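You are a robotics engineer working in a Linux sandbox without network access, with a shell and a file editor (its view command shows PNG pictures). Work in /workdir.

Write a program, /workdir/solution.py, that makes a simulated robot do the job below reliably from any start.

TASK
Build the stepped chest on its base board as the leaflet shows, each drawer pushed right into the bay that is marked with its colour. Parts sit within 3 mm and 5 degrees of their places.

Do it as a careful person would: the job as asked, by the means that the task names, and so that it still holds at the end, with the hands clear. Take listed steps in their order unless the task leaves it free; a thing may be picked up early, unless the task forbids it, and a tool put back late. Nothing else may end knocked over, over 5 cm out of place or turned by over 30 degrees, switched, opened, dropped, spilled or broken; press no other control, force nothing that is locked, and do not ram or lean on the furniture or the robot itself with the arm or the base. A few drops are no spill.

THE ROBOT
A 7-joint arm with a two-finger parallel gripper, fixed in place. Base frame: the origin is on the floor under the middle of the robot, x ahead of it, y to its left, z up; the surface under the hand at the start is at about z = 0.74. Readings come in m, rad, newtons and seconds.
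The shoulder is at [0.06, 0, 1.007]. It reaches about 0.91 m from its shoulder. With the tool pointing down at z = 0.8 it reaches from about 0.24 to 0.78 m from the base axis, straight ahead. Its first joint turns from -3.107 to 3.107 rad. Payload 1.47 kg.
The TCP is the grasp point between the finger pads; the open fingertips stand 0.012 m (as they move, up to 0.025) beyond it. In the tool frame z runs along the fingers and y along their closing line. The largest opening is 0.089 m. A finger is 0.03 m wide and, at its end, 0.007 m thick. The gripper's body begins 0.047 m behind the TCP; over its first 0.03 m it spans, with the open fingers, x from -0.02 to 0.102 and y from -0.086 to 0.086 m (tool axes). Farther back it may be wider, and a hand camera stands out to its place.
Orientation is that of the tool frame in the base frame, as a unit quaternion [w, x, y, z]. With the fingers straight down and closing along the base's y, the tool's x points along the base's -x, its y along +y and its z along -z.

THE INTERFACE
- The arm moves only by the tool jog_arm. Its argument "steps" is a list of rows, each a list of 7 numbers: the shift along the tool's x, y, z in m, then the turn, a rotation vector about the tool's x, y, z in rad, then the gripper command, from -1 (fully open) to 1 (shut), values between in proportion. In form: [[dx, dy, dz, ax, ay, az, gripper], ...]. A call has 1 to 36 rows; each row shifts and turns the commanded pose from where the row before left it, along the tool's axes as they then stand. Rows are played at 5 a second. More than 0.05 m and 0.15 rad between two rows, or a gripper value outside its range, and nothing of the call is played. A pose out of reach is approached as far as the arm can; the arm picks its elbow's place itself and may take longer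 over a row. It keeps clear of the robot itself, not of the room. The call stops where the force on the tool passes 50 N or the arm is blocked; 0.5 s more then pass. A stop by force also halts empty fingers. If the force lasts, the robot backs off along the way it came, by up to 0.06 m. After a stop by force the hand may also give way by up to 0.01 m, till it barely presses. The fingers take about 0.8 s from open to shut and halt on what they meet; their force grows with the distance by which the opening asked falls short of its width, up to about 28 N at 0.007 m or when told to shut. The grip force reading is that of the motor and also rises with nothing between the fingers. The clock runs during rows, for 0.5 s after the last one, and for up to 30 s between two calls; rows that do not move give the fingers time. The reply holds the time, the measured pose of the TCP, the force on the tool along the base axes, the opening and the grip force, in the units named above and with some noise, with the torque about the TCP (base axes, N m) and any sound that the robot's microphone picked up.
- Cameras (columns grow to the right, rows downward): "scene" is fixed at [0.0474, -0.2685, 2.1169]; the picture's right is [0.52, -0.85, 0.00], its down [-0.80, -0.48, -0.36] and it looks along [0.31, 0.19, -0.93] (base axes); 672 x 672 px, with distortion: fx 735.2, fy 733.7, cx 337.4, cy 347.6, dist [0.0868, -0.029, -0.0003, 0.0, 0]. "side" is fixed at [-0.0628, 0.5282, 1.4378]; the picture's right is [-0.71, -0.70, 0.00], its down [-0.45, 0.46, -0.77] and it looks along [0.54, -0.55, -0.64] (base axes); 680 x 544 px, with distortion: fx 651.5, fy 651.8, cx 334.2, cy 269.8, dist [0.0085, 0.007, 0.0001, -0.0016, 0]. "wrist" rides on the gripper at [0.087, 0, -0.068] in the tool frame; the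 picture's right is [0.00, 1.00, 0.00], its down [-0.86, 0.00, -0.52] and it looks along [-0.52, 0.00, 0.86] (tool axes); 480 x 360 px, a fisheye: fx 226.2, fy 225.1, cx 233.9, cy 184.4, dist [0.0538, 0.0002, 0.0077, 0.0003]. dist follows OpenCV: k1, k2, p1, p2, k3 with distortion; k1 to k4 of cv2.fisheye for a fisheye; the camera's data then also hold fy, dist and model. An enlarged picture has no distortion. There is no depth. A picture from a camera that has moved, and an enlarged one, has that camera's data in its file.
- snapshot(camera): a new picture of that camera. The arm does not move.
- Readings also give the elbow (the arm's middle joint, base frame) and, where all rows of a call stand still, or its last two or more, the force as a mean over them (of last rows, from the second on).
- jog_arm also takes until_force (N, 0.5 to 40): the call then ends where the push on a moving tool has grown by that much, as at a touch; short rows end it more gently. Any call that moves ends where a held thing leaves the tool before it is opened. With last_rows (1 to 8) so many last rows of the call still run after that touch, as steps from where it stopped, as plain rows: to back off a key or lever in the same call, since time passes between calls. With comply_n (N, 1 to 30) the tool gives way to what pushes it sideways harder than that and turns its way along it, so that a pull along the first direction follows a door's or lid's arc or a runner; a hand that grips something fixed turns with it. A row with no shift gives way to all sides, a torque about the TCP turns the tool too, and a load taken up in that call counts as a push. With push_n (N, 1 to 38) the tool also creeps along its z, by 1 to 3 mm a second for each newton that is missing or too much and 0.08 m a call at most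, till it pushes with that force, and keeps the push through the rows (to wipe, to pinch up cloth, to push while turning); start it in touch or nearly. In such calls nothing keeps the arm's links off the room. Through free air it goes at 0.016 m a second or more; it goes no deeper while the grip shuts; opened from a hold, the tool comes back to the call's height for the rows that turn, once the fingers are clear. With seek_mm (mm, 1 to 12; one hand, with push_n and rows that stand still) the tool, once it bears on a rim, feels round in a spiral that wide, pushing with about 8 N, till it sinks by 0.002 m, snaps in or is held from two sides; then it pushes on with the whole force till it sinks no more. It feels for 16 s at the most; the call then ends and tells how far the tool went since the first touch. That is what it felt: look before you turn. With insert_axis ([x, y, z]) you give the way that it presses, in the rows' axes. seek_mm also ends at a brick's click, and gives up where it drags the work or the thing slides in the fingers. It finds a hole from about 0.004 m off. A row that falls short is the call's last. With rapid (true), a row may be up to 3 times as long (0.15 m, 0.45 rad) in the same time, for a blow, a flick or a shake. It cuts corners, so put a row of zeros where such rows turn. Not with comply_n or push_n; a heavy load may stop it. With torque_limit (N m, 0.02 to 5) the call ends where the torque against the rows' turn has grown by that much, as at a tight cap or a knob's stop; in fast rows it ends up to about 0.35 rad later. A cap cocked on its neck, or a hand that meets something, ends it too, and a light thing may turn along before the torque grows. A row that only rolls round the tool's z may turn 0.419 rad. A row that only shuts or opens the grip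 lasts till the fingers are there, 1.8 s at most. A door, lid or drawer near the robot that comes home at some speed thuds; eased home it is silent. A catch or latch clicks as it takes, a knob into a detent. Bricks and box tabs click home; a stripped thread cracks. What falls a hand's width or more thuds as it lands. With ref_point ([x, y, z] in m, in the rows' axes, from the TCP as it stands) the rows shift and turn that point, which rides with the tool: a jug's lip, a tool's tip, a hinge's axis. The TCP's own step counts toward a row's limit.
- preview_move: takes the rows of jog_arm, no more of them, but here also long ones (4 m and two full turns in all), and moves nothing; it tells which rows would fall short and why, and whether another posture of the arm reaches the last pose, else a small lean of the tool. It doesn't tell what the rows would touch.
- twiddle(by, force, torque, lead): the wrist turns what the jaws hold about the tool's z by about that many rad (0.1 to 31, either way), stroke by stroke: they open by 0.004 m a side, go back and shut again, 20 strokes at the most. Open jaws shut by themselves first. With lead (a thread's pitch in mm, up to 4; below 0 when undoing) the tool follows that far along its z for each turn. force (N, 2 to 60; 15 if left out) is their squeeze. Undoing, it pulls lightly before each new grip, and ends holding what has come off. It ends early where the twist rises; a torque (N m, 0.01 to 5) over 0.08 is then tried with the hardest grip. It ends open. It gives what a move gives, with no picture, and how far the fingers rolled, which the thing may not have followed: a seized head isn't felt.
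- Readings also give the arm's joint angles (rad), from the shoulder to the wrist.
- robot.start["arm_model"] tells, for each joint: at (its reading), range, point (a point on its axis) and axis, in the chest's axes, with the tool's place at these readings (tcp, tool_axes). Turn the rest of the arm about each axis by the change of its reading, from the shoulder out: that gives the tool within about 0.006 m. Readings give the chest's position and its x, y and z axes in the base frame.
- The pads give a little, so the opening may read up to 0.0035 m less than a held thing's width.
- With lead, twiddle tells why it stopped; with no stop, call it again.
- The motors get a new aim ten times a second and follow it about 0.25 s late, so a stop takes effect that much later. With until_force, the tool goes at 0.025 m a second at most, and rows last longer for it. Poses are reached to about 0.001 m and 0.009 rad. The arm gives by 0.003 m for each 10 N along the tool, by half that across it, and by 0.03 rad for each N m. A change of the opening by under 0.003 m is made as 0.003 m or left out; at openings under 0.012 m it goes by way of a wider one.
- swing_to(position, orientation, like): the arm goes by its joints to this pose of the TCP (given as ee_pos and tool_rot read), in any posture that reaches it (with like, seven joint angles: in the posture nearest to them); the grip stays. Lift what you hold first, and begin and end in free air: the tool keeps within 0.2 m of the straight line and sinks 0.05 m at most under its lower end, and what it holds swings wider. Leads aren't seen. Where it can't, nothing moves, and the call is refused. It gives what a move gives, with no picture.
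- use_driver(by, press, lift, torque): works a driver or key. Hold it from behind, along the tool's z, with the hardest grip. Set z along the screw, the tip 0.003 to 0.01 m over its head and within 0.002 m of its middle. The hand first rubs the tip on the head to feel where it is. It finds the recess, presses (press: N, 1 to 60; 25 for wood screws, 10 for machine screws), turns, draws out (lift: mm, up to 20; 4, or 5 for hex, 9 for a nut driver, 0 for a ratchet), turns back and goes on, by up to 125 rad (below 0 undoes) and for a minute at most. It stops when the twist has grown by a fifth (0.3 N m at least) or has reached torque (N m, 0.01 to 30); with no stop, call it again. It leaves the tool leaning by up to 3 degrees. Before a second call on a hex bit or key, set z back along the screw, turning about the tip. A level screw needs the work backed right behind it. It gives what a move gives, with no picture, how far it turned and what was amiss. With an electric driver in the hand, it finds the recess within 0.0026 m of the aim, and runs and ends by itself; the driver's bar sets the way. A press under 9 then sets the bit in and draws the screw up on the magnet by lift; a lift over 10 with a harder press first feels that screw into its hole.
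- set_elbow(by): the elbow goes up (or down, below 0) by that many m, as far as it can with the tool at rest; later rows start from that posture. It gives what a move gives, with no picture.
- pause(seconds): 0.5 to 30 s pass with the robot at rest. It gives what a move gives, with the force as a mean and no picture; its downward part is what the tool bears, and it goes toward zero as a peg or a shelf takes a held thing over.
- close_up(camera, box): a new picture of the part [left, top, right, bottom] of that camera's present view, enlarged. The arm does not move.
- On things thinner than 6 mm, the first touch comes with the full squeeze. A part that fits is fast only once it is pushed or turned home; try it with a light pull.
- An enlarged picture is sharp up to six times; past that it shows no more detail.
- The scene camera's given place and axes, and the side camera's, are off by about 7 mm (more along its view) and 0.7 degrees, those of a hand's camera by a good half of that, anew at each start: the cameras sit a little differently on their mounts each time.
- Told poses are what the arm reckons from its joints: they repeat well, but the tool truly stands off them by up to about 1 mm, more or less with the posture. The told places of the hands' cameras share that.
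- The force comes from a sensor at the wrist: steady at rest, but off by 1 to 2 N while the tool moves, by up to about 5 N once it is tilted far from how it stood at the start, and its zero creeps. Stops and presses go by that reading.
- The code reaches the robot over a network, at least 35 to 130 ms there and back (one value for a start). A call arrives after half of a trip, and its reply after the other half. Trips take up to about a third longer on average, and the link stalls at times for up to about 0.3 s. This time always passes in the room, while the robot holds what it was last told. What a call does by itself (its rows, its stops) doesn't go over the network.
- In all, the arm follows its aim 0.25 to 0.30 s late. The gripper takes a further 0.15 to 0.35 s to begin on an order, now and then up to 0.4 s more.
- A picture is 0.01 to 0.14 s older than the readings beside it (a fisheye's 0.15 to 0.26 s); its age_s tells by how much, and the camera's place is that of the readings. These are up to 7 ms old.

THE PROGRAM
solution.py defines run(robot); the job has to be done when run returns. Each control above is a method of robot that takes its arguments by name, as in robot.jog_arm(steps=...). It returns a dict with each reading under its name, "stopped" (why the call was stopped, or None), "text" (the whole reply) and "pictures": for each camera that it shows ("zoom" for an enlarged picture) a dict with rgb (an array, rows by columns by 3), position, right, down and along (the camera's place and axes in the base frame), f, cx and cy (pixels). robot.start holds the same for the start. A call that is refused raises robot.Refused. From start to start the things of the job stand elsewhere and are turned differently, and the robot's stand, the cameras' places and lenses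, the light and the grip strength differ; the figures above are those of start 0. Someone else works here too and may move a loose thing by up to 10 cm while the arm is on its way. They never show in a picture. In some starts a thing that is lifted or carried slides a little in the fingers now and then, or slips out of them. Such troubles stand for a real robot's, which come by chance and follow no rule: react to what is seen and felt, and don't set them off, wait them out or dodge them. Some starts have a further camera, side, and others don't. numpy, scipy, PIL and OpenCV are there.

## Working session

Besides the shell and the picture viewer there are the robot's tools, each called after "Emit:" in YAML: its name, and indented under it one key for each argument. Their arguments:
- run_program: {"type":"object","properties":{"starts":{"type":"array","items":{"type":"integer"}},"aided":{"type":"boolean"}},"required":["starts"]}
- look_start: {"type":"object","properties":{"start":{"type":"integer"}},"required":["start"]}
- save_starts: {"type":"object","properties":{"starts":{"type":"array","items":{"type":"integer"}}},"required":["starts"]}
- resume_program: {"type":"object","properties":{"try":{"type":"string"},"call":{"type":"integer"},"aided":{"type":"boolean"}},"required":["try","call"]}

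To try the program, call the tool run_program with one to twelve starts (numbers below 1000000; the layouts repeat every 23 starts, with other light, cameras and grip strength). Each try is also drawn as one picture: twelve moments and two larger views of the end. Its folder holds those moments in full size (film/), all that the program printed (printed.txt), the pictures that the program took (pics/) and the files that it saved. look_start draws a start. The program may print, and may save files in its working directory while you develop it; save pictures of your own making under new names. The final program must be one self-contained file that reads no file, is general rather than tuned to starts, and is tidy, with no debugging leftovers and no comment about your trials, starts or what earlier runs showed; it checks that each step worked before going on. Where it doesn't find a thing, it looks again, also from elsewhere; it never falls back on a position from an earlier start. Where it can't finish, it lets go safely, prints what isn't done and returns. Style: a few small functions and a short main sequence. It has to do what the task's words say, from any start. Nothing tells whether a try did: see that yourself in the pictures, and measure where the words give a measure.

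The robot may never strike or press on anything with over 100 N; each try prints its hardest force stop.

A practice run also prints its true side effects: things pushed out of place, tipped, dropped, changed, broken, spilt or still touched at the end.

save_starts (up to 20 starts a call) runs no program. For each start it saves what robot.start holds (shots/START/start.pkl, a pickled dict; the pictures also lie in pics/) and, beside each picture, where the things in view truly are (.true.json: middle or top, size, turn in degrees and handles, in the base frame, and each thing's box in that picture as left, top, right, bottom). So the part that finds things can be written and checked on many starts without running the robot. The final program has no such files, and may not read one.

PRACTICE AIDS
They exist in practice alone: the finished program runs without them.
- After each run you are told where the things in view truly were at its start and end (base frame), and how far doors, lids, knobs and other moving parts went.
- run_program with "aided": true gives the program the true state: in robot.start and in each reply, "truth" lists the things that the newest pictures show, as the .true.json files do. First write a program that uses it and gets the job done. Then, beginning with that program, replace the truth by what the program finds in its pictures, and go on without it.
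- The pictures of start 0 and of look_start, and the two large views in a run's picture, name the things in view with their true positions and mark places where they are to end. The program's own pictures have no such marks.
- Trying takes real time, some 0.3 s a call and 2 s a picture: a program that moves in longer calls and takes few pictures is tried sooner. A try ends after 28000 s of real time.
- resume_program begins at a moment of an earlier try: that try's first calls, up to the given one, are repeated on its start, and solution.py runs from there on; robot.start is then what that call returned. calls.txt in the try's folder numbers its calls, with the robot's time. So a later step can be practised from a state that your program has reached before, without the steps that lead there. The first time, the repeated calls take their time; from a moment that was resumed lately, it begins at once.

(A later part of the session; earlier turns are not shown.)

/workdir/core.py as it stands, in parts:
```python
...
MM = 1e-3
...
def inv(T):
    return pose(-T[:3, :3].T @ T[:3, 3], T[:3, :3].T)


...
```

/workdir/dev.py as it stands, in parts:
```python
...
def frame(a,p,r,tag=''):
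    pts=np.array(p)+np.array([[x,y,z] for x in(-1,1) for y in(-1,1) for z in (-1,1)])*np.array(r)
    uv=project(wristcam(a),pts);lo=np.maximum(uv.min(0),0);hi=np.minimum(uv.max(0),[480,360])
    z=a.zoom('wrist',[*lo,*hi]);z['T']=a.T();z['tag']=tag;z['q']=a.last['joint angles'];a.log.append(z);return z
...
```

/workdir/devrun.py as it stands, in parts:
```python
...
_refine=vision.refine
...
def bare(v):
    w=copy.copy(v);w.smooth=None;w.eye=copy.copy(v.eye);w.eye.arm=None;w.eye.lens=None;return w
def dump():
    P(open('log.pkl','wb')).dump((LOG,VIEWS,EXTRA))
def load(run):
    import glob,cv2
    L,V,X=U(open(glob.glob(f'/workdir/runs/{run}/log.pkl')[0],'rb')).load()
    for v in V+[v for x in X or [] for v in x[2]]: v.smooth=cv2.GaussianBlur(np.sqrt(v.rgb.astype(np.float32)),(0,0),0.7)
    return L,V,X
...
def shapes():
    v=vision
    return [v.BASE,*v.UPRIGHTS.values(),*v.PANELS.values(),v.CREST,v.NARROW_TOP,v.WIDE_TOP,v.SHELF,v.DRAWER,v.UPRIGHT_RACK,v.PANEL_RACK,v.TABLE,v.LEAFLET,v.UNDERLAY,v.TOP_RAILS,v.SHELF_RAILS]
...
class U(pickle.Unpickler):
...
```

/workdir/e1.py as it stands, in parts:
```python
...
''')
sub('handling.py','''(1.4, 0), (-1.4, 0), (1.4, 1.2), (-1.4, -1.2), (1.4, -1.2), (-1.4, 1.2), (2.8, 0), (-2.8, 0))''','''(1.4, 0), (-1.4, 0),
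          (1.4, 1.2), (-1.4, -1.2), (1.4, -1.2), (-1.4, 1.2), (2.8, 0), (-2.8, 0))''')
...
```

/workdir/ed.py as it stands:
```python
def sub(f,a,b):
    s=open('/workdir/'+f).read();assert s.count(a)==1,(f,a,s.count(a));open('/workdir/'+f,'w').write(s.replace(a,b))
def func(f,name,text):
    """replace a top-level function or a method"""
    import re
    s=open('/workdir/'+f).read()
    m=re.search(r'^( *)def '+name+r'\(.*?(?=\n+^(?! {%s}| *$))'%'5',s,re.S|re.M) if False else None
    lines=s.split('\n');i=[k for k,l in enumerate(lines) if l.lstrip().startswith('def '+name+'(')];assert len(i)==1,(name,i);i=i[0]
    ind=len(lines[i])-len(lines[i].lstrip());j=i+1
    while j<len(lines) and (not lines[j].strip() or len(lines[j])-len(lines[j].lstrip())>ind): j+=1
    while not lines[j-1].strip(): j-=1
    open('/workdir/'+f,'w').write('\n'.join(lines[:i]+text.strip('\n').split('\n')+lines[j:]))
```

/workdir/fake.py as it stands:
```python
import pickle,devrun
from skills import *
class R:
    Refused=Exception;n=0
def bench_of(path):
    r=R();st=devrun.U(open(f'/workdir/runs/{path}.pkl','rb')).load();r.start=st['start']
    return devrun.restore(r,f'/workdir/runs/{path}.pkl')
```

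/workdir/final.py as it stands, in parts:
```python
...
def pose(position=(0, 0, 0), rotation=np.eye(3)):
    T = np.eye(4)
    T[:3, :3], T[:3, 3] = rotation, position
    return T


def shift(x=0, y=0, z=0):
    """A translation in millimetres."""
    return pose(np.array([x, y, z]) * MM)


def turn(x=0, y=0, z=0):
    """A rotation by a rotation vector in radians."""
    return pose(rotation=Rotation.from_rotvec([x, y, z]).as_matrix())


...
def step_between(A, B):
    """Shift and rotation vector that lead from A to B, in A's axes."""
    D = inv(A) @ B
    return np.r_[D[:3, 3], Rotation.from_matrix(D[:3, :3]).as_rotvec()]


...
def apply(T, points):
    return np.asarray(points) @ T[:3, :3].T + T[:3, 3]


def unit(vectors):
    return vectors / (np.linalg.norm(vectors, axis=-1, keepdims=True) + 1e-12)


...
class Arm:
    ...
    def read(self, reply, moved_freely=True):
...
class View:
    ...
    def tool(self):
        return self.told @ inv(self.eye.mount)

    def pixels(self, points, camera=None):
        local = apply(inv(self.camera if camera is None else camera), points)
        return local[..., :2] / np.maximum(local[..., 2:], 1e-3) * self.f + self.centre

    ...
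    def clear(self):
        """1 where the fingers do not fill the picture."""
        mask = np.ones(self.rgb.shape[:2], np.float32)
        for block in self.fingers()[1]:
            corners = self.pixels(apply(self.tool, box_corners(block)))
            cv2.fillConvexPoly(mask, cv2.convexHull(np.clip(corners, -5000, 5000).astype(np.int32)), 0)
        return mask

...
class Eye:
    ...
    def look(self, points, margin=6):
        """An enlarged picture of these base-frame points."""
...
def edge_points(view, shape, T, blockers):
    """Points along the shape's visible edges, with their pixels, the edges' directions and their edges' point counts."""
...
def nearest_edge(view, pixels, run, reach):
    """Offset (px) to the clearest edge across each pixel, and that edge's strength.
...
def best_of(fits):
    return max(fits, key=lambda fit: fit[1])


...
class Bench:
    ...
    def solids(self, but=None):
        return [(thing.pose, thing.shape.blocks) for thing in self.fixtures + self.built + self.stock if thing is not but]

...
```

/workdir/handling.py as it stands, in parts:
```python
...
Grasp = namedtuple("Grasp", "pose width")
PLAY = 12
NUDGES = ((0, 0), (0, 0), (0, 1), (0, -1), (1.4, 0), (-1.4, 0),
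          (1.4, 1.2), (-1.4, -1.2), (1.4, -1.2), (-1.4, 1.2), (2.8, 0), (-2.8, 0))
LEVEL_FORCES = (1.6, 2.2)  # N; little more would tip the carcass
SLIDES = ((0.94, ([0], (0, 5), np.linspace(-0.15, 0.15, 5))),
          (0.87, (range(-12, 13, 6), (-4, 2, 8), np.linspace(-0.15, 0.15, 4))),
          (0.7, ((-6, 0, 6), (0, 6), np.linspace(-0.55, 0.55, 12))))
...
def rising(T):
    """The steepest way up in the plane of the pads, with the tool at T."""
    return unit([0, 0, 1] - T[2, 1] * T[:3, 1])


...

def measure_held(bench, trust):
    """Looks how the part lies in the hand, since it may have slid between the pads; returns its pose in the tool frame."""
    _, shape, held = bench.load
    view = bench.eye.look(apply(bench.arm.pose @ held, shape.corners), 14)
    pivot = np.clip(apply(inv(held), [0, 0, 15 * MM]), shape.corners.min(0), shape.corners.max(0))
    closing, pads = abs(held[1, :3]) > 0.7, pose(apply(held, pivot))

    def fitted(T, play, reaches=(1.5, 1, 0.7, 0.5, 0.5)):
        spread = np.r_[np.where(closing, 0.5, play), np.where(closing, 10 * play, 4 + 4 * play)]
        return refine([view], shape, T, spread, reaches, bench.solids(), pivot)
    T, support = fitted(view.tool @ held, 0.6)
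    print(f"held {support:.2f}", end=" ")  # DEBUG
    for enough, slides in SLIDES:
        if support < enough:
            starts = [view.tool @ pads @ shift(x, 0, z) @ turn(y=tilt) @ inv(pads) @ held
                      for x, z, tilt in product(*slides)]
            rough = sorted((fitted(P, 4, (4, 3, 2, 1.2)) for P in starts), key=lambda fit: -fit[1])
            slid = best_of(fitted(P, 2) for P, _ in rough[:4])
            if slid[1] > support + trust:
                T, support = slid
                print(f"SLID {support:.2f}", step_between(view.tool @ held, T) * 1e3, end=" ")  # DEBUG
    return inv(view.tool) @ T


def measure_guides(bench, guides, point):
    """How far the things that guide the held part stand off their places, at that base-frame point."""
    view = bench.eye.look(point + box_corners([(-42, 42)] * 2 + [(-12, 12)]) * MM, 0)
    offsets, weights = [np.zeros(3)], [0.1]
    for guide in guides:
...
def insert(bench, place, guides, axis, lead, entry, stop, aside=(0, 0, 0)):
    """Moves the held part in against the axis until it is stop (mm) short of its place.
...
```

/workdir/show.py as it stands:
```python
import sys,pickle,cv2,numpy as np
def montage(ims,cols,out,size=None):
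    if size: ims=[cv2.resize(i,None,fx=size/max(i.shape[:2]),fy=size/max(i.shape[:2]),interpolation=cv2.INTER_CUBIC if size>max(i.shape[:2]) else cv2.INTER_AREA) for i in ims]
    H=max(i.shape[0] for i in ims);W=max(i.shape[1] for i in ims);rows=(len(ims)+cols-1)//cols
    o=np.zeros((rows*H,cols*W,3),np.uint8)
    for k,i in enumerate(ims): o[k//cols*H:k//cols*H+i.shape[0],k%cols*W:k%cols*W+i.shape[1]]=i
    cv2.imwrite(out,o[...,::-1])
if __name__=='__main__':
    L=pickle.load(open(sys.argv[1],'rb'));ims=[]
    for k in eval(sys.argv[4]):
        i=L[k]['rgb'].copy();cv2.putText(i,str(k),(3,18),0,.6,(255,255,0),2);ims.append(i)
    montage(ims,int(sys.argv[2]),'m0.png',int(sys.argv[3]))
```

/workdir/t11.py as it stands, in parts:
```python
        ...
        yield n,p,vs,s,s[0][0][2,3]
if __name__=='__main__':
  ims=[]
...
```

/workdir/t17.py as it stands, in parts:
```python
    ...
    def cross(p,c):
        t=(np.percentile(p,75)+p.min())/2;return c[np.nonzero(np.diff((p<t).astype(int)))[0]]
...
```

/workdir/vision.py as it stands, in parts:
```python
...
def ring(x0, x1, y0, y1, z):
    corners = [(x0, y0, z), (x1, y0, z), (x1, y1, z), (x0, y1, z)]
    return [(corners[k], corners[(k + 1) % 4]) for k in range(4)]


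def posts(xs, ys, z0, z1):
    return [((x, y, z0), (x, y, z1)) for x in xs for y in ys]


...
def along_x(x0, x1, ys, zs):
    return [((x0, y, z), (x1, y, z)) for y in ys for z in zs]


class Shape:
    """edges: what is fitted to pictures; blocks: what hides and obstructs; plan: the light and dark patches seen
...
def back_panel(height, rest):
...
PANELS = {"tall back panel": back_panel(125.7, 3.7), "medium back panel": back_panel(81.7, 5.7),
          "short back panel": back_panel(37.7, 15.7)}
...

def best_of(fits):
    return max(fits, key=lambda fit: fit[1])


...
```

View /tmp/m.png

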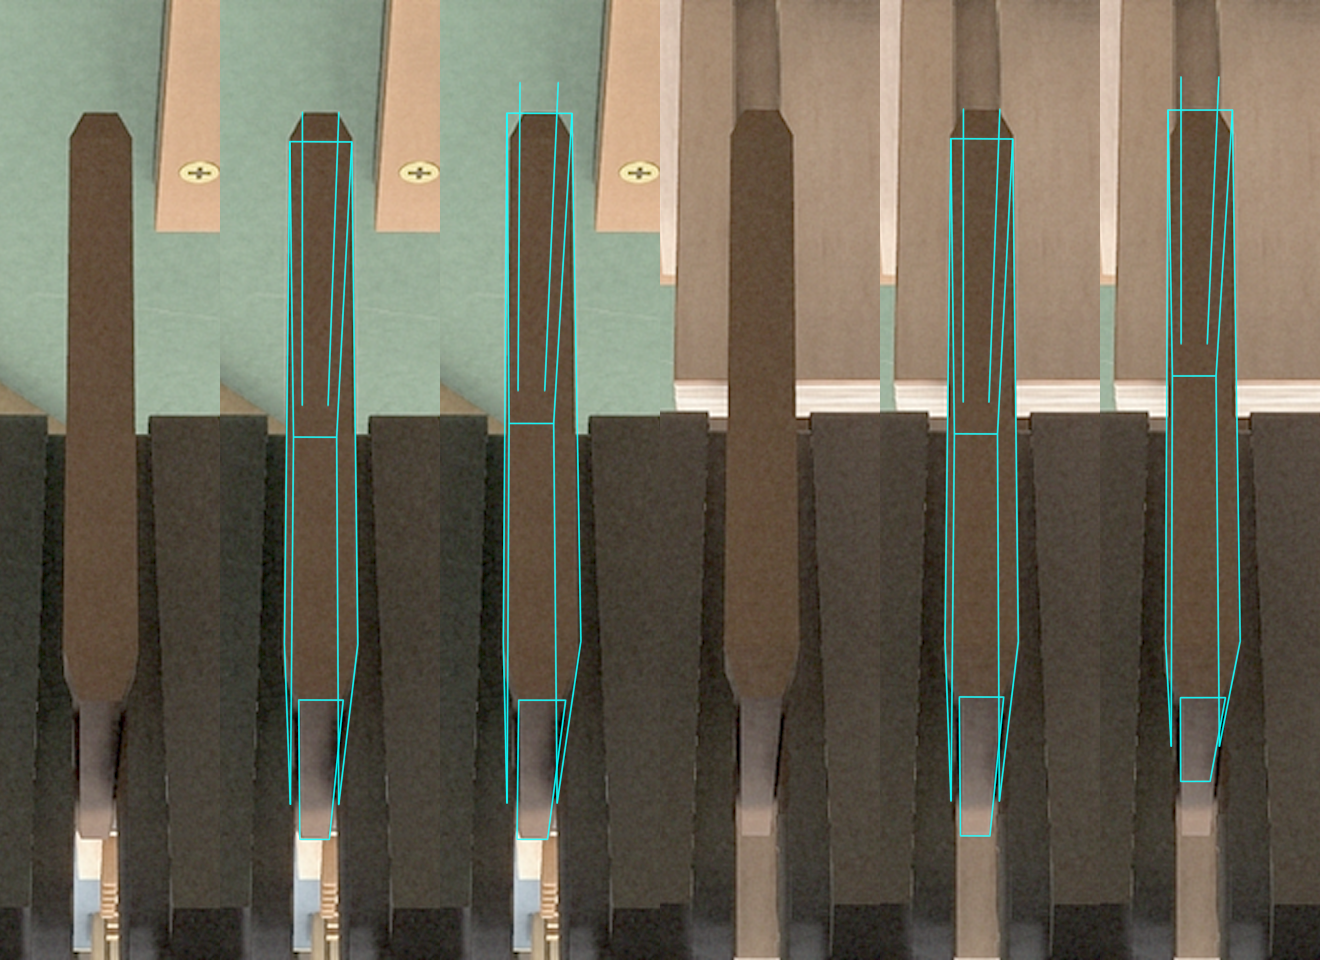

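```bash
cd /workdir; python3 - <<'E'
from ed import *
func('vision.py','back_panel','''def back_panel(height, rest):
    low, high = 2.8, height - 2.8
    edges = ring(-25.4, 25.4, -1.2, 1.2, height) + ring(-25.4, 25.4, -1.2, 1.2, 0)
    edges += posts((-26.2, 26.2), (-2, 2), low, high) + along_x(-26.2, 26.2, (-2, 2), (low, high))
    edges += [((26.2 * x, 2 * y, start), (25.4 * x, 1.2 * y, end))
              for x in (-1, 1) for y in (-1, 1) for start, end in ((low, 0), (high, height))]
    blocks = [(-26.2, 26.2, -2, 2, low, high), (-25.8, 25.8, -1.6, 1.6, 0, height)]
    return Shape(edges, blocks, rest=rest, twins=(X, Y, Z), handles=((0, X), (0, Y), (1, Z)))
''')
E
cat > t56.py <<'E'
import devrun,sys,re,types
from fake import *
import handling,vision
handling.refine=devrun._refine
def cases(run):
    L,V,_=devrun.load(run); b=bench_of(run+'/cp0')
    txt=open(f'runs/{run}/dbg.txt').read()
    recs=re.findall(r'held (\d\.\d\d) ((?:SLID \d\.\d\d \[[^\]]*\] )*)(?:< \[([^\]]*)\] tilt (\d+))?',txt)
    vids=[]
    for e in L:
        if e['who']=='fitted' and e['ids'][0] not in vids: vids.append(e['ids'][0])
    assert len(vids)==len(recs),(len(vids),len(recs))
    for vid,(s0,sl,d,tilt) in zip(vids,recs):
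        es=[e for e in L if e['ids']==[vid] and e['who']=='fitted']
        if not d: continue
        e=es[0]
        if sl:
            s=re.findall(r'SLID (\d\.\d\d)',sl)[-1]
            e=max([x for x in es if f"{x['sup']:.2f}"==s and len(x['a'][1])==5],key=lambda x:x['sup'])
        true=apply(e['T'],e['shape'].middle)+b.chest[:3,:3]@np.array(d.split(),float)*MM
        yield V[vid],es[0],e,true,int(tilt),b
def again(v,e0,trust,b):
    B=types.SimpleNamespace(load=(0,e0['shape'],inv(v.tool)@e0['T0']),eye=types.SimpleNamespace(look=lambda *a:v),arm=types.SimpleNamespace(pose=v.tool),solids=lambda:e0['a'][2])
    import io,contextlib
    o=io.StringIO()
    with contextlib.redirect_stdout(o): h=handling.measure_held(B,trust)
    return v.tool@h,re.sub(r'\[.*?\]','',o.getvalue())
if __name__=='__main__':
  for run in sys.argv[1:]:
    R=[]
    for v,e0,e,true,tilt,b in cases(run):
        sh=e0['shape']
        if sh not in PANELS.values(): continue
        if abs((inv(v.tool)@e0['T0'])[1,1])<.9: continue
        T,o=again(v,e0,.06,b)
        err=lambda T:((true-apply(T,sh.middle))@b.chest[:3,:3]*1e3)[[0,2]]
        R.append([np.linalg.norm(err(x)) for x in (e0['T0'],e['T'],T)])
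        if R[-1][2]>2.2: print(v.nr if hasattr(v,'nr') else e0['ids'],round(sh.size[2]),'prior',err(e0['T0']),'old',err(e['T']),'new',err(T),'tilt',tilt,round(np.degrees(np.arccos(min(1,abs(T[2,2]))))),o)
    R=np.array(R);print(run,len(R),'median prior/old/new',np.median(R,0),'>2.2:',(R>2.2).sum(0))
E
(python3 t56.py 048_start22 > /tmp/a.txt 2>&1 &  python3 t56.py 048_start39 > /tmp/b.txt 2>&1; wait); tail -22 /tmp/a.txt | cut -c1-150; tail -22 /tmp/b.txt | cut -c1-150
```

```text
33 126 prior [ 0.2 -0.7] old [-0.3 -0.6] new [ 1.5 -2.4] tilt 0 2 held 0.83 SLID 0.95  
47 38 prior [-4.2  0.7] old [-5.4 -0.7] new [-4.8  0.6] tilt 3 0 held 0.77 SLID 0.89  
48 38 prior [-4.5  0.6] old [-1.5  5.5] new [3.  5.7] tilt 2 10 held 0.77 SLID 0.97  
49 38 prior [-0.7  5.7] old [3.8 7.7] new [3.5 6.2] tilt 16 3 held 0.68 SLID 0.93  
51 38 prior [-4.3  7.8] old [-4.3  7.8] new [-5.3  7. ] tilt 17 3 held 0.70 SLID 0.90  
53 38 prior [-3.5  8.2] old [-3.7  8.2] new [-3.5  7.1] tilt 17 3 held 0.73 SLID 0.94  
54 38 prior [-4.5  8.9] old [-0.7 10. ] new [-6.5  5.5] tilt 14 0 held 0.66 SLID 0.92  
56 38 prior [-0.6  9.8] old [-8.5  9. ] new [-3.2  6.2] tilt 14 3 held 0.60 SLID 0.91  
57 38 prior [-7.6 11. ] old [0.3 6.2] new [-6.2  7. ] tilt 5 6 held 0.56 SLID 0.86  
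58 38 prior [-7.3 10.8] old [0.6 6. ] new [-3.3  9.4] tilt 5 17 held 0.69 SLID 0.82  SLID 0.96  
59 38 prior [0.7 5.4] old [0.7 5.4] new [-3.6  6.5] tilt 4 12 held 0.68 SLID 0.92  
124 38 prior [-5.7 -2. ] old [-2.2 -0.6] new [-2.3 -1.9] tilt 179 0 held 0.73 SLID 0.90  
129 38 prior [-4.4  0.8] old [-4.4  0.8] new [2.6 3.4] tilt 178 0 held 0.74 SLID 0.88  
134 38 prior [-3.9 -0.1] old [-5.5 -1.8] new [2.7 2.3] tilt 178 0 held 0.75 SLID 0.91  
138 38 prior [-4.  0.] old [-4.  0.] new [-1.7 -2.1] tilt 178 3 held 0.72 SLID 0.89  
139 38 prior [-4.3  0.5] old [-5.3 -0.7] new [-4.2 -3.4] tilt 177 7 held 0.75 SLID 0.90  
141 38 prior [-1.  8.] old [-0.9  7.7] new [9.8 6.1] tilt 157 12 held 0.63 SLID 0.87  
143 38 prior [-0.4  6.8] old [-0.4  6.8] new [0.9 7.7] tilt 157 7 held 0.65 SLID 0.89  
144 38 prior [-2.1  9.2] old [ 2.5 12.7] new [0.6 9.2] tilt 148 8 held 0.62 SLID 0.97  
146 38 prior [-0.  12.6] old [-0.  12.6] new [ 0.3 16.4] tilt 148 19 held 0.63 SLID 0.96  
147 38 prior [ 0.4 12. ] old [ 0.4 12. ] new [ 1.  14.3] tilt 148 12 held 0.77 SLID 0.97  
048_start22 40 median prior/old/new [4.5 5.4 2.8] >2.2: [30 34 21]
183 38 prior [-0.5  4. ] old [-3.2  1.2] new [-1.9 -1.2] tilt 8 9 held 0.77 SLID 0.84  
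184 38 prior [-0.8  4.3] old [-6.4 -1. ] new [5.8 5.6] tilt 8 1 held 0.76 SLID 0.89  
186 38 prior [-5.7 -2.1] old [-6.4 -2.9] new [-2.6 -2.1] tilt 0 1 held 0.63 SLID 0.87  
189 38 prior [-6.4 -2.7] old [-6.5 -2.8] new [-2.  -1.5] tilt 1 1 held 0.75 SLID 0.83  
191 38 prior [-7.1 -2.8] old [-8.  -3.8] new [-3.7 -2.5] tilt 1 2 held 0.70 SLID 0.85  
192 38 prior [-7.5 -4.6] old [-5.5 -2.3] new [-4.7 -4.8] tilt 2 3 held 0.58 SLID 0.80  
195 38 prior [-5.8 -1.6] old [-6.6 -2.4] new [-2.  -1.2] tilt 1 2 held 0.68 SLID 0.89  
198 38 prior [-6.4 -2.2] old [-6.7 -2.5] new [-6.4 -2.2] tilt 1 1 held 0.77 
200 38 prior [-6.4 -2.7] old [-6.3 -2.6] new [-2.2 -1.8] tilt 1 3 held 0.78 SLID 0.87  
201 38 prior [-6.5 -2. ] old [-6.5 -2. ] new [-6.5 -2.1] tilt 1 2 held 0.78 
203 38 prior [-6.3 -2.3] old [-6.3 -2.3] new [-3.2 -1.5] tilt 0 3 held 0.72 SLID 0.86  
204 38 prior [-6.5 -3. ] old [-6.5 -3. ] new [-2.4 -2.2] tilt 1 2 held 0.68 SLID 0.83  
206 38 prior [-6.4 -4.1] old [-5.  -1.1] new [1.9 2.9] tilt 0 3 held 0.68 SLID 0.90  
207 38 prior [-6.8 -4.5] old [-5.5 -1.5] new [-6.7 -4.7] tilt 0 1 held 0.82 
209 38 prior [-5.3 -1.7] old [-5.3 -1.7] new [-3.1 -2.5] tilt 1 3 held 0.73 SLID 0.83  
212 38 prior [-5.6 -1.5] old [-5.6 -1.5] new [1.8 2.8] tilt 1 3 held 0.64 SLID 0.96  
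214 38 prior [-5.7 -1.5] old [-5.7 -1.5] new [-5.6 -1.5] tilt 1 1 held 0.81 
215 38 prior [-5.1 -1.3] old [-5.1 -1.3] new [-2.5 -1.8] tilt 1 3 held 0.60 SLID 0.82  
218 38 prior [-5.2 -1.1] old [-5.2 -1.1] new [-2.6 -1.6] tilt 1 3 held 0.60 SLID 0.87  
220 38 prior [-5.3 -1.8] old [-5.3 -1.8] new [1.8 2.2] tilt 1 3 held 0.77 SLID 0.93  
222 38 prior [-4.6 -1.6] old [-4.7 -1.6] new [-1.8 -1.8] tilt 1 3 held 0.80 SLID 0.89  
048_start39 87 median prior/old/new [6.3 5.8 2.5] >2.2: [80 79 47]
```

```bash
cd /workdir; cat > t57.py <<'E'
from t56 import *
from t_surv import draw
ims=[]
for spec in sys.argv[1:]:
  run,ids=spec.split(':'); ids=list(map(int,ids.split(',')))
  for v,e0,e,true,tilt,b in cases(run):
    if e0['ids'][0] not in ids: continue
    sh=e0['shape'];T,o=again(v,e0,.06,b)
    R=b.chest[:3,:3]@np.round(b.chest[:3,:3].T@T[:3,:3])
    G=pose(true,R)@pose(-sh.middle)@shift(x=0)
    G=pose(b.chest[:3,:3]@np.array([1.5 if '39' in run else 0,0,0])*MM)@G
    G,s=devrun._refine([v],sh,G,(.7,.5,.7,6,15,6),(1.5,1,.7,.5,.5),e0['a'][2],sh.middle)
    print(e0['ids'],o,'true sup',round(s,2),(apply(G,sh.middle)-true)@b.chest[:3,:3]*1e3)
    for P in (None,G,T):
        im=v.rgb.copy();im=cv2.resize(im,None,fx=1.6,fy=1.6,interpolation=cv2.INTER_CUBIC)
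        im=np.clip(255*(im/255.)**.55,0,255).astype(np.uint8)
        if P is not None:
            pts,pix,run_,cnt=edge_points(v,sh,P,e0['a'][2])
            sc=v.f/apply(inv(v.camera),apply(P,pts))[:,2]*MM
            off,st,_=nearest_edge(v,pix,run_,np.maximum(.5*sc,1.5))
            for p,ok in zip(pix,(st>.15)&(abs(off/sc)<.35)): cv2.circle(im,tuple(((p+.5)*1.6).astype(int)),2,(0,255,0) if ok else (255,0,0),-1)
        c=int(v.pixels(true)[0]*1.6); ims.append(cv2.resize(np.ascontiguousarray(im[:,max(c-55,0):c+55]),(110,768)))
cv2.imwrite('/tmp/m.png',np.hstack(ims)[...,::-1])
E
python3 t57.py 048_start22:33,48 048_start39:198,212
```

```text
[33] held 0.83 SLID 0.95   true sup 0.85 [-0.3  0.4  0.4]
[48] held 0.77 SLID 0.97   true sup 0.93 [ 0.2  0.  -0.8]
[198] held 0.77  true sup 0.9 [ 1.4 -0.6  0.5]
[212] held 0.64 SLID 0.96   true sup 0.88 [ 1.3 -0.2  0.2]
```

View /tmp/m.png

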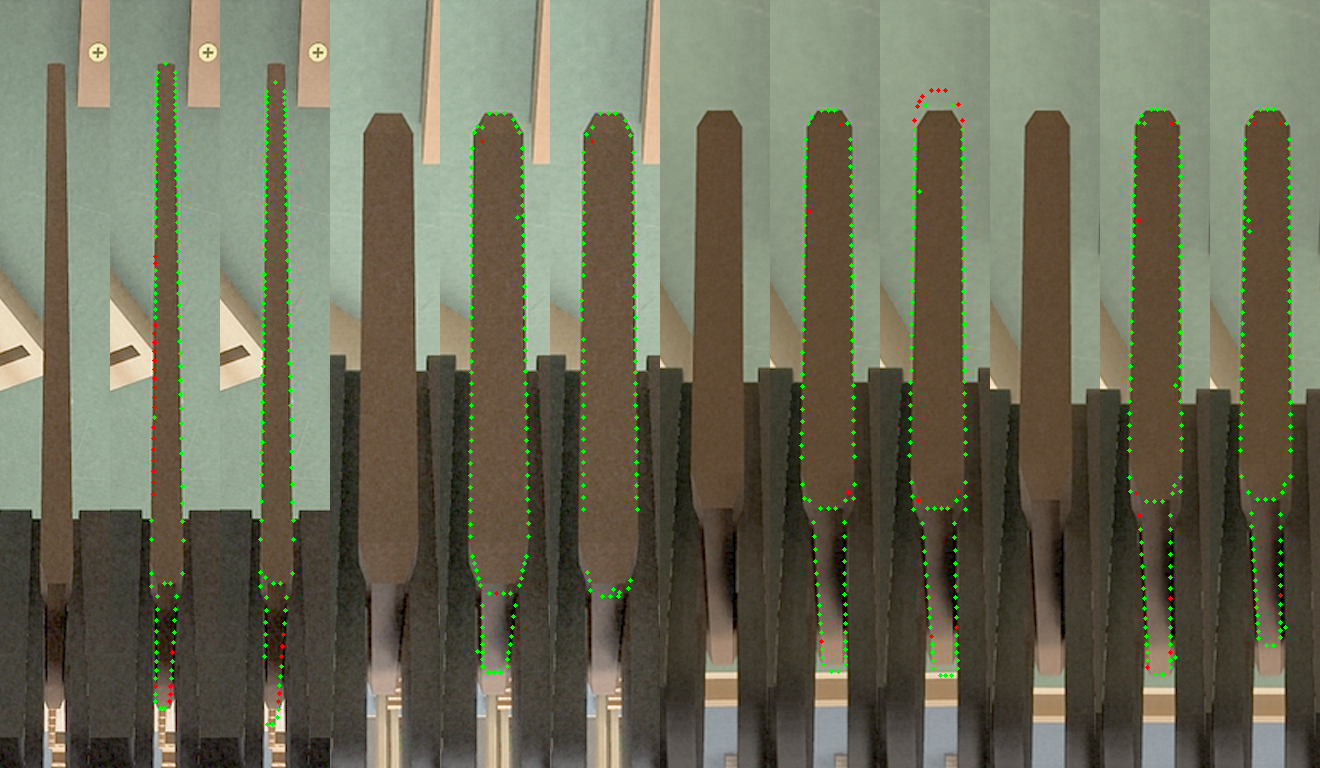

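```bash
cd /workdir; python3 - <<'E'
import re,glob,numpy as np
np.set_printoptions(suppress=True,precision=1,linewidth=200)
for f in sorted(glob.glob('runs/03[3-9]*/dbg.txt')+glob.glob('runs/040*/dbg.txt')):
    for l in open(f):
        m=re.match(r'(tall end|tall inne|medium up|short upr|narrow to|wide top|shelf boa|left bay|middle ba|right bay)\s+\d\.\d\d c',l)
        if not m: continue
        l=l.split('left ')[0] if m[1]!='left bay' else 'x'+l[5:].split('left ')[0]
        for s0,s1,st in re.findall(r'held (\d\.\d\d) SLID (\d\.\d\d) \[([^\]]*)\]',l)[:1]:
            st=np.array(st.split(),float)
            if float(s1)-float(s0)>.15 and (np.abs(st[:3]).max()>2 or np.abs(st[3:]).max()>30): print(f[5:16],m[1],s0,s1,st)
E
```

```text
033_start10 tall inne 0.46 0.69 [ -1.   -5.   -8.  -50.9  10.7   9.8]
033_start10 medium up 0.58 0.94 [ 0.1  3.7 -5.7 41.9  1.   8.4]
033_start29 tall end 0.59 0.88 [-0.2  0.4 -5.9 -0.2  6.1 -1.7]
033_start29 narrow to 0.49 1.00 [ 0.4  0.2 -2.8 60.7 -0.2 -7.8]
033_start29 wide top 0.43 0.97 [  0.4   0.7  -3.8 100.5  -0.6   2. ]
033_start7/ shelf boa 0.64 1.00 [  0.2  -0.2  -2.4 -75.6  -4.1  -2.4]
033_start7/ shelf boa 0.65 1.00 [  0.2  -0.2  -2.5 -72.1  -1.8  -6.5]
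037_start47 tall end 0.63 0.94 [ 0.4  0.2 -2.6  3.2  0.2 -1.3]
037_start47 short upr 0.57 0.86 [-0.3  0.2 -2.7  4.3 14.1 -5.7]
037_start49 short upr 0.59 0.91 [ 0.5  0.6 -2.3 26.  -0.8  9.1]
040_start31 tall inne 0.58 0.83 [-0.4  0.5 -4.2  3.9  1.4  1.3]
040_start31 short upr 0.52 0.97 [-0.1  0.  -6.3 10.7 -5.7  3. ]
040_start57 left bay 0.52 0.98 [  0.4  -1.1  -0.2 -75.6   1.6   6.9]
```

```bash
cd /workdir; cat > t58.py <<'E'
from t56 import *
import pickle
out=[]
for run,off in (('048_start22',(-.5,.1,-.1)),('048_start39',(-1.6,.7,-.2))):
  for k,(v,e0,e,true,tilt,b) in enumerate(cases(run)):
    sh=e0['shape']
    if sh not in PANELS.values() or abs((inv(v.tool)@e0['T0'])[1,1])<.9 or abs(e0['T0'][2,2])<.8: continue
    if run.endswith('39') and sh.size[2]<50 and k%3: continue
    C=b.chest[:3,:3]; R=C@np.round(C.T@e0['T0'][:3,:3]); a=np.radians(min(tilt,180-tilt))
    R=Rotation.align_vectors(np.sign(R[:,1]@v.tool[:3,1])*v.tool[:3,1],R[:,1])[0].as_matrix()@R
    fits=[]
    for s in {a,-a}:
        G=pose(true-C@np.array(off)*MM,R)@turn(y=s)@pose(-sh.middle)
        G,sup=devrun._refine([v],sh,G,(.3,.5,.3,6,8,6),(1.5,1,.7,.5,.5),e0['a'][2],sh.middle)
        pts,pix,r,cnt=edge_points(v,sh,G,e0['a'][2]);o,st,_=nearest_edge(v,pix,r,np.full(len(pix),2.))
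        fits.append((G,(np.minimum(st/.6,1)*np.exp(-(o/1.2)**2)/(2.8+cnt)).sum(),sup))
    G,ev,sup=max(fits,key=lambda f:f[1])
    w=devrun.bare(v);w.smooth=v.smooth
    out.append((w,sh,G,e0['a'][2],run[-2:]+':'+str(e0['ids'][0]),tilt,sup))
devrun.P(open('/tmp/panels.pkl','wb')).dump(out)
print(len(out),[(o[4],o[5],round(o[6],2)) for o in out if o[6]<.8])
E
python3 t58.py
cat > t59.py <<'E'
import devrun,sys,types,io,contextlib
from fake import *
import handling
handling.refine=devrun._refine
D=devrun.U(open('/tmp/panels.pkl','rb')).load()
def test(mh,kinds,step=1):
  for kind in kinds:
    rng=np.random.default_rng(1);E=[];bad=[]
    for v,sh,G,bl,tag,tilt,sup in D[::step]:
        if kind!='knock' and 4<tilt<176: continue
        piv=apply(v.tool,[0,0,.015]); n=v.tool[:3,1]; side=unit(np.cross(n,[0,0,1]))
        d=side*rng.normal(0,.6)+[0,0,rng.normal(0,.4)];a=rng.normal(0,.008)
        if kind=='slide': d=d+[0,0,rng.uniform(2,7)];a+=rng.normal(0,.04)
        if kind=='knock': d=d+[0,0,-rng.uniform(0,4)]+side*rng.normal(0,.7);a+=rng.normal(0,.12)
        P=pose(piv+d*MM)@turn(*n*a)@pose(-piv)@G
        B=types.SimpleNamespace(load=(0,sh,inv(v.tool)@P),eye=types.SimpleNamespace(look=lambda *a:v),arm=types.SimpleNamespace(pose=v.tool),solids=lambda:bl)
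        with contextlib.redirect_stdout(io.StringIO()): T=v.tool@mh(B,.06)
        low=sh.corners[apply(G,sh.corners)[:,2].argsort()[:4]].mean(0)
        E.append([abs((apply(T,low)-apply(G,low))@side)/MM,abs(step_between(G,T)[4])*1e3])
        if E[-1][0]>2: bad.append(tag)
    E=np.array(E);print(kind,len(E),'median',np.median(E,0),'>1.3',(E[:,0]>1.3).sum(),'>2.5',(E[:,0]>2.5).sum(),'rot>50',(E[:,1]>50).sum(),*bad[:8],flush=True)
if __name__=='__main__': test(handling.measure_held,sys.argv[1:])
E
(python3 t59.py none slide > /tmp/a.txt 2>&1 &  python3 t59.py knock > /tmp/b.txt 2>&1; wait); cat /tmp/a.txt /tmp/b.txt
```

```text
74 [('22:33', 0, 0.77), ('22:35', 0, 0.79), ('22:45', 1, 0.74), ('22:49', 16, 0.78), ('22:51', 17, 0.8), ('22:53', 17, 0.8), ('22:56', 14, 0.79), ('22:57', 5, 0.72), ('22:59', 4, 0.76), ('22:121', 179, 0.8), ('22:123', 180, 0.78), ('22:127', 175, 0.75), ('22:128', 178, 0.78), ('22:129', 178, 0.77), ('22:134', 178, 0.75), ('22:137', 177, 0.78), ('22:138', 178, 0.76), ('22:140', 177, 0.78), ('39:79', 0, 0.77), ('39:83', 1, 0.79), ('39:115', 1, 0.75), ('39:127', 1, 0.61), ('39:131', 1, 0.71), ('39:139', 1, 0.72), ('39:142', 1, 0.77), ('39:173', 2, 0.61), ('39:177', 1, 0.79), ('39:180', 3, 0.73), ('39:184', 8, 0.76), ('39:199', 1, 0.8), ('39:211', 1, 0.71), ('39:215', 1, 0.77), ('39:229', 0, 0.67)]
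none 59 median [0.7 8.7] >1.3 11 >2.5 4 rot>50 10 22:35 39:81 39:83 39:112 39:139 39:142
slide 59 median [ 0.7 25.9] >1.3 18 >2.5 9 rot>50 15 22:35 22:47 22:59 22:126 22:137 22:140 39:81 39:82
knock 74 median [ 1.2 39.8] >1.3 35 >2.5 23 rot>50 31 22:35 22:47 22:49 22:53 22:54 22:58 22:124 22:127
```

```bash
cd /workdir; cat > t60.py <<'E'
from t59 import *
refine=devrun._refine
def evidence(view,shape,T,blockers,sat,c):
    points,pixels,run,count=edge_points(view,shape,T,blockers)
    if not len(points): return -9
    offset,strength,_=nearest_edge(view,pixels,run,np.full(len(pixels),2.))
    return ((np.minimum(strength/sat,1)*np.exp(-(offset/1.5)**2)-c)/(2.8+count)).sum()
def make(sat,c,side_sd,pen,trustk):
  def mh(bench,trust):
    _,shape,held=bench.load; view=bench.eye.look(); bl=bench.solids()
    pivot=np.clip(apply(inv(held),[0,0,15*MM]),shape.corners.min(0),shape.corners.max(0))
    P0=view.tool@held
    closing,up=abs(held[1,:3])>.7,abs(P0[2,:3])>.7
    n=view.tool[:3,1]; side=unit(np.cross(n,[0,0,1])); piv=apply(P0,pivot)
    def fitted(T,play,reaches=(1.5,1,.7,.5,.5)):
        spread=np.r_[np.where(closing,.5,np.where(up,play,min(play,side_sd))),np.where(closing,10*play,4+4*play)]
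        T,s=refine([view],shape,T,spread,reaches,bl,pivot)
        return T,evidence(view,shape,T,bl,sat,c)-pen*((apply(T,pivot)-piv)@side/MM)**2
    T,e=fitted(P0,.6)
    starts=[pose(piv)@shift(z=-dz)@turn(*n*a)@pose(-piv)@P0 for dz in (-3,1,5) for a in np.linspace(-.2,.2,5)]
    rough=sorted((fitted(P,4,(4,3,2,1.2)) for P in starts),key=lambda f:-f[1])
    slid=best_of(fitted(P,2) for P,_ in rough[:4])
    if slid[1]>e+trustk: T=slid[0]
    return inv(view.tool)@T
  return mh
for a in sys.argv[1:]:
    print(a); test(make(*eval(a)),('none','slide','knock'))
E
(python3 t60.py .6,.3,1,.05,.4 1.2,.2,1,.05,.4  > /tmp/a.txt 2>&1 &  python3 t60.py .6,.3,.5,.15,.4 1.2,.2,.5,.15,.4 > /tmp/b.txt 2>&1; wait); cat /tmp/a.txt /tmp/b.txt
```

```text
.6,.3,1,.05,.4
none 59 median [0.5 8.7] >1.3 6 >2.5 3 rot>50 5 22:35 39:81 39:83
slide 59 median [ 0.6 17.7] >1.3 10 >2.5 6 rot>50 9 22:35 22:48 39:81 39:82 39:83 39:115 39:120 39:131
knock 74 median [ 0.5 11.5] >1.3 10 >2.5 5 rot>50 9 22:35 22:56 22:138 39:81 39:87 39:177
1.2,.2,1,.05,.4
none 59 median [0.5 8.7] >1.3 7 >2.5 3 rot>50 4 22:35 39:81 39:83 39:173
slide 59 median [ 0.6 23. ] >1.3 12 >2.5 7 rot>50 11 22:35 22:45 22:48 39:81 39:82 39:83 39:115 39:131
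knock 74 median [ 0.6 11.1] >1.3 11 >2.5 5 rot>50 7 22:35 22:56 22:138 39:81 39:87 39:123
.6,.3,.5,.15,.4
none 59 median [0.5 8.9] >1.3 4 >2.5 4 rot>50 4 22:178 39:81 39:83 39:173
slide 59 median [ 0.5 16.2] >1.3 11 >2.5 3 rot>50 5 22:33 22:35 22:48 39:81 39:83 39:115 39:120 39:131
knock 74 median [ 0.6 14.7] >1.3 18 >2.5 5 rot>50 9 22:35 22:126 22:133 22:138 39:81 39:82 39:87
1.2,.2,.5,.15,.4
none 59 median [0.5 8.2] >1.3 4 >2.5 4 rot>50 4 22:178 39:81 39:83 39:173
slide 59 median [ 0.5 17.7] >1.3 13 >2.5 7 rot>50 10 22:33 22:35 22:48 39:81 39:82 39:83 39:115 39:120
knock 74 median [ 0.6 13.6] >1.3 19 >2.5 5 rot>50 8 22:35 22:126 22:133 22:138 39:81 39:82 39:87
```

```bash
cd /workdir; cp handling.py /tmp/handling_old.py; python3 - <<'E'
from ed import *
sub('vision.py','''def best_of(fits):''','''def evidence(view, shape, T, blockers):
    """How clearly the picture shows the shape's edges: a sum over them, so that hiding faint edges gains nothing."""
    _, pixels, run, count = edge_points(view, shape, T, blockers)
    if len(pixels) < 12:
        return -np.inf
    offset, strength, _ = nearest_edge(view, pixels, run, np.full(len(pixels), 2))
    return ((np.minimum(strength / 0.6, 1) * np.exp(-(offset / 1.5) ** 2) - 0.3) / (2.8 + count)).sum()


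def best_of(fits):''')
sub('handling.py','''SLIDES = ((0.94, ([0], (0, 5), np.linspace(-0.15, 0.15, 5))),''','''SLIDES = ((0.94, ([0], (-3, 1, 5), np.linspace(-0.2, 0.2, 5))),''')
func('handling.py','measure_held','''def measure_held(bench, trust):
    """Looks how the part lies in the hand and returns its pose in the tool frame. It may have sunk or turned between
    the pads; a slide to the side is rarer, and has to show more clearly."""
    _, shape, held = bench.load
    view = bench.eye.look(apply(bench.arm.pose @ held, shape.corners), 14)
    pivot = np.clip(apply(inv(held), [0, 0, 15 * MM]), shape.corners.min(0), shape.corners.max(0))
    known, across, down = view.tool @ held, view.tool[:3, 1], -rising(view.tool)
    pads = pose(apply(known, pivot), np.c_[np.cross(across, down), across, down])
    _, closing, sinking = abs(inv(pads) @ known)[:3, :3] > 0.7

    def fitted(T, play, reaches=(1.5, 1, 0.7, 0.5, 0.5)):
        spread = np.r_[np.select([closing, sinking], [0.5, play], min(play, 1)), np.where(closing, 10 * play, 4 + 4 * play)]
        T, support = refine([view], shape, T, spread, reaches, bench.solids(), pivot)
        sideways = apply(inv(pads) @ T, pivot)[X] / MM
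        return T, evidence(view, shape, T, bench.solids()) - min(0.05 * sideways ** 2, 1.5), support
    T, merit, support = fitted(known, 0.6)
    print(f"held {support:.2f}", end=" ")  # DEBUG
    for enough, slides in SLIDES:
        if support < enough:
            starts = [pads @ shift(x, 0, z) @ turn(y=tilt) @ inv(pads) @ known for x, z, tilt in product(*slides)]
            rough = sorted((fitted(P, 4, (4, 3, 2, 1.2)) for P in starts), key=lambda fit: -fit[1])
            slid = best_of(fitted(fit[0], 2) for fit in rough[:4])
            GAINS.append((merit, slid[1]))  # DEBUG
            if slid[1] > merit + trust:
                T, merit, support = slid
                print(f"SLID {support:.2f}", step_between(known, T) * 1e3, end=" ")  # DEBUG
    return inv(view.tool) @ T
''')
sub('handling.py','PLAY = 12\n','PLAY = 12\nGAINS = []  # DEBUG\n')
E
cat > t61.py <<'E'
from t56 import *
import pickle
out=[]
for run in ('040_start31','040_start57','040_start48','048_start39'):
    L,V,_=devrun.load(run); seen=set(); n={}
    for e in L:
        if e['who']=='fitted' and e['ids'][0] not in seen:
            seen.add(e['ids'][0]); sh=e['shape']; v=V[e['ids'][0]]
            if sh in PANELS.values() or e['sup']<.86: continue
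            k=devrun.shapes().index(sh); n[k]=n.get(k,0)+1
            if n[k]>2: continue
            w=devrun.bare(v);w.smooth=v.smooth
            out.append((w,sh,e['T'],e['a'][2],f'{run[-2:]}:{e["ids"][0]}s{k}',0,e['sup']))
    del L,V
devrun.P(open('/tmp/others.pkl','wb')).dump(out);print(len(out))
E
python3 t61.py
cat > t62.py <<'E'
import t59
from t59 import *
t59.D=devrun.U(open(f'/tmp/{sys.argv[1]}.pkl','rb')).load()
if sys.argv[2]=='old':
    sys.path.insert(0,'/tmp'); import handling_old as H; H.refine=devrun._refine; mh=H.measure_held
else: mh=lambda b,t: handling.measure_held(b,float(sys.argv[2]))
print(sys.argv[1:])
for kind in ('none','slide','knock'):
    handling.GAINS.clear(); test(mh,[kind])
    G=np.array(handling.GAINS)
    if len(G) and kind!='knock': print('   merit',np.percentile(G[:,0],[10,50,90]),'gain',np.percentile(G[:,1]-G[:,0],[10,25,50,75,90,97]).round(2).tolist())
E
(sh -c "python3 t62.py panels .5; python3 t62.py others old"  > /tmp/a.txt 2>&1 &  python3 t62.py others .5 > /tmp/b.txt 2>&1; wait); cat /tmp/a.txt /tmp/b.txt
```

```text
54
Still running in the background as job /tmp/bash_jobs.1000/14700546b85d (pid 11502).
```

```bash
cat /tmp/bash_jobs.1000/14700546b85d/stdout; cd /workdir
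```

```text
54
['panels', '.5']
none 59 median [0.5 7.5] >1.3 5 >2.5 3 rot>50 4 22:35 39:81 39:83
   merit [2.6 3.4 4. ] gain [0.01, 0.22, 0.43, 0.7, 1.2, 1.63]
slide 59 median [ 0.6 18.3] >1.3 12 >2.5 6 rot>50 10 22:35 22:48 39:81 39:82 39:83 39:115 39:173
   merit [1.  1.8 3.9] gain [-0.02, 0.05, 1.89, 2.59, 2.86, 3.27]
knock 74 median [ 0.5 10.9] >1.3 10 >2.5 4 rot>50 6 22:35 22:56 22:138 39:81 39:87
['others', 'old']
none 54 median [0.1 0.5] >1.3 0 >2.5 0 rot>50 0
slide 54 median [0.1 2. ] >1.3 0 >2.5 0 rot>50 0
knock 54 median [0.1 1.8] >1.3 3 >2.5 3 rot>50 0 57:20s2 48:18s2 48:25s3
['others', '.5']
none 54 median [0.1 0.6] >1.3 0 >2.5 0 rot>50 0
   merit [2.3 5.6 8.1] gain [-0.28, 0.05, 0.19, 0.8, 1.45, 1.71]
slide 54 median [0.1 1.7] >1.3 0 >2.5 0 rot>50 0
   merit [-0.3  1.5  5.4] gain [1.72, 2.88, 3.96, 4.94, 6.55, 7.45]
knock 54 median [0.1 1.8] >1.3 0 >2.5 0 rot>50 0
```

```bash
cd /workdir; python3 t62.py panels 1.2 > /tmp/a.txt 2>&1 & cat > t63.py <<'E'
from t59 import *
ims=[]
for v,sh,G,bl,tag,tilt,sup in D:
    if tag not in sys.argv[1:]: continue
    B=types.SimpleNamespace(load=(0,sh,inv(v.tool)@G),eye=types.SimpleNamespace(look=lambda *a:v),arm=types.SimpleNamespace(pose=v.tool),solids=lambda:bl)
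    T=v.tool@handling.measure_held(B,.5); print(tag,np.round(handling.GAINS,2).tolist());handling.GAINS.clear()
    for P in (None,G,T):
        im=cv2.resize(v.rgb,None,fx=1.6,fy=1.6,interpolation=cv2.INTER_CUBIC)
        im=np.clip(255*(im/255.)**.55,0,255).astype(np.uint8)
        if P is not None:
            pts,pix,r,cnt=edge_points(v,sh,P,bl)
            off,st,_=nearest_edge(v,pix,r,np.full(len(pix),2))
            for p,ok in zip(pix,np.minimum(st/.6,1)*np.exp(-(off/1.5)**2)): cv2.circle(im,tuple(((p+.5)*1.6).astype(int)),1,(int(255*(1-ok)),int(255*ok),0),-1)
        c=int(v.pixels(apply(G,sh.middle))[0]*1.6); ims.append(cv2.resize(np.ascontiguousarray(im[:,max(c-45,0):c+45]),(90,768)))
cv2.imwrite('/tmp/m.png',np.hstack(ims)[...,::-1])
E
python3 t63.py 22:35 39:81 39:82 39:83; wait; cat /tmp/a.txt
```

```text
held 0.89 SLID 0.94 [ 2.7  0.2  0.7  1.  -7.9 -6.3] 22:35 [[2.96, 3.65]]
held 0.88 39:81 [[3.58, 3.63]]
held 0.89 SLID 0.94 [-8.3  0.   3.3  0.8 72.   4.3] 39:82 [[3.29, 3.81]]
held 0.81 SLID 0.91 [-3.3  0.1  3.6  1.6 28.5  4. ] 39:83 [[3.12, 3.83]]
Still running in the background as job /tmp/bash_jobs.1000/25e6468884e0 (pid 11735).
```

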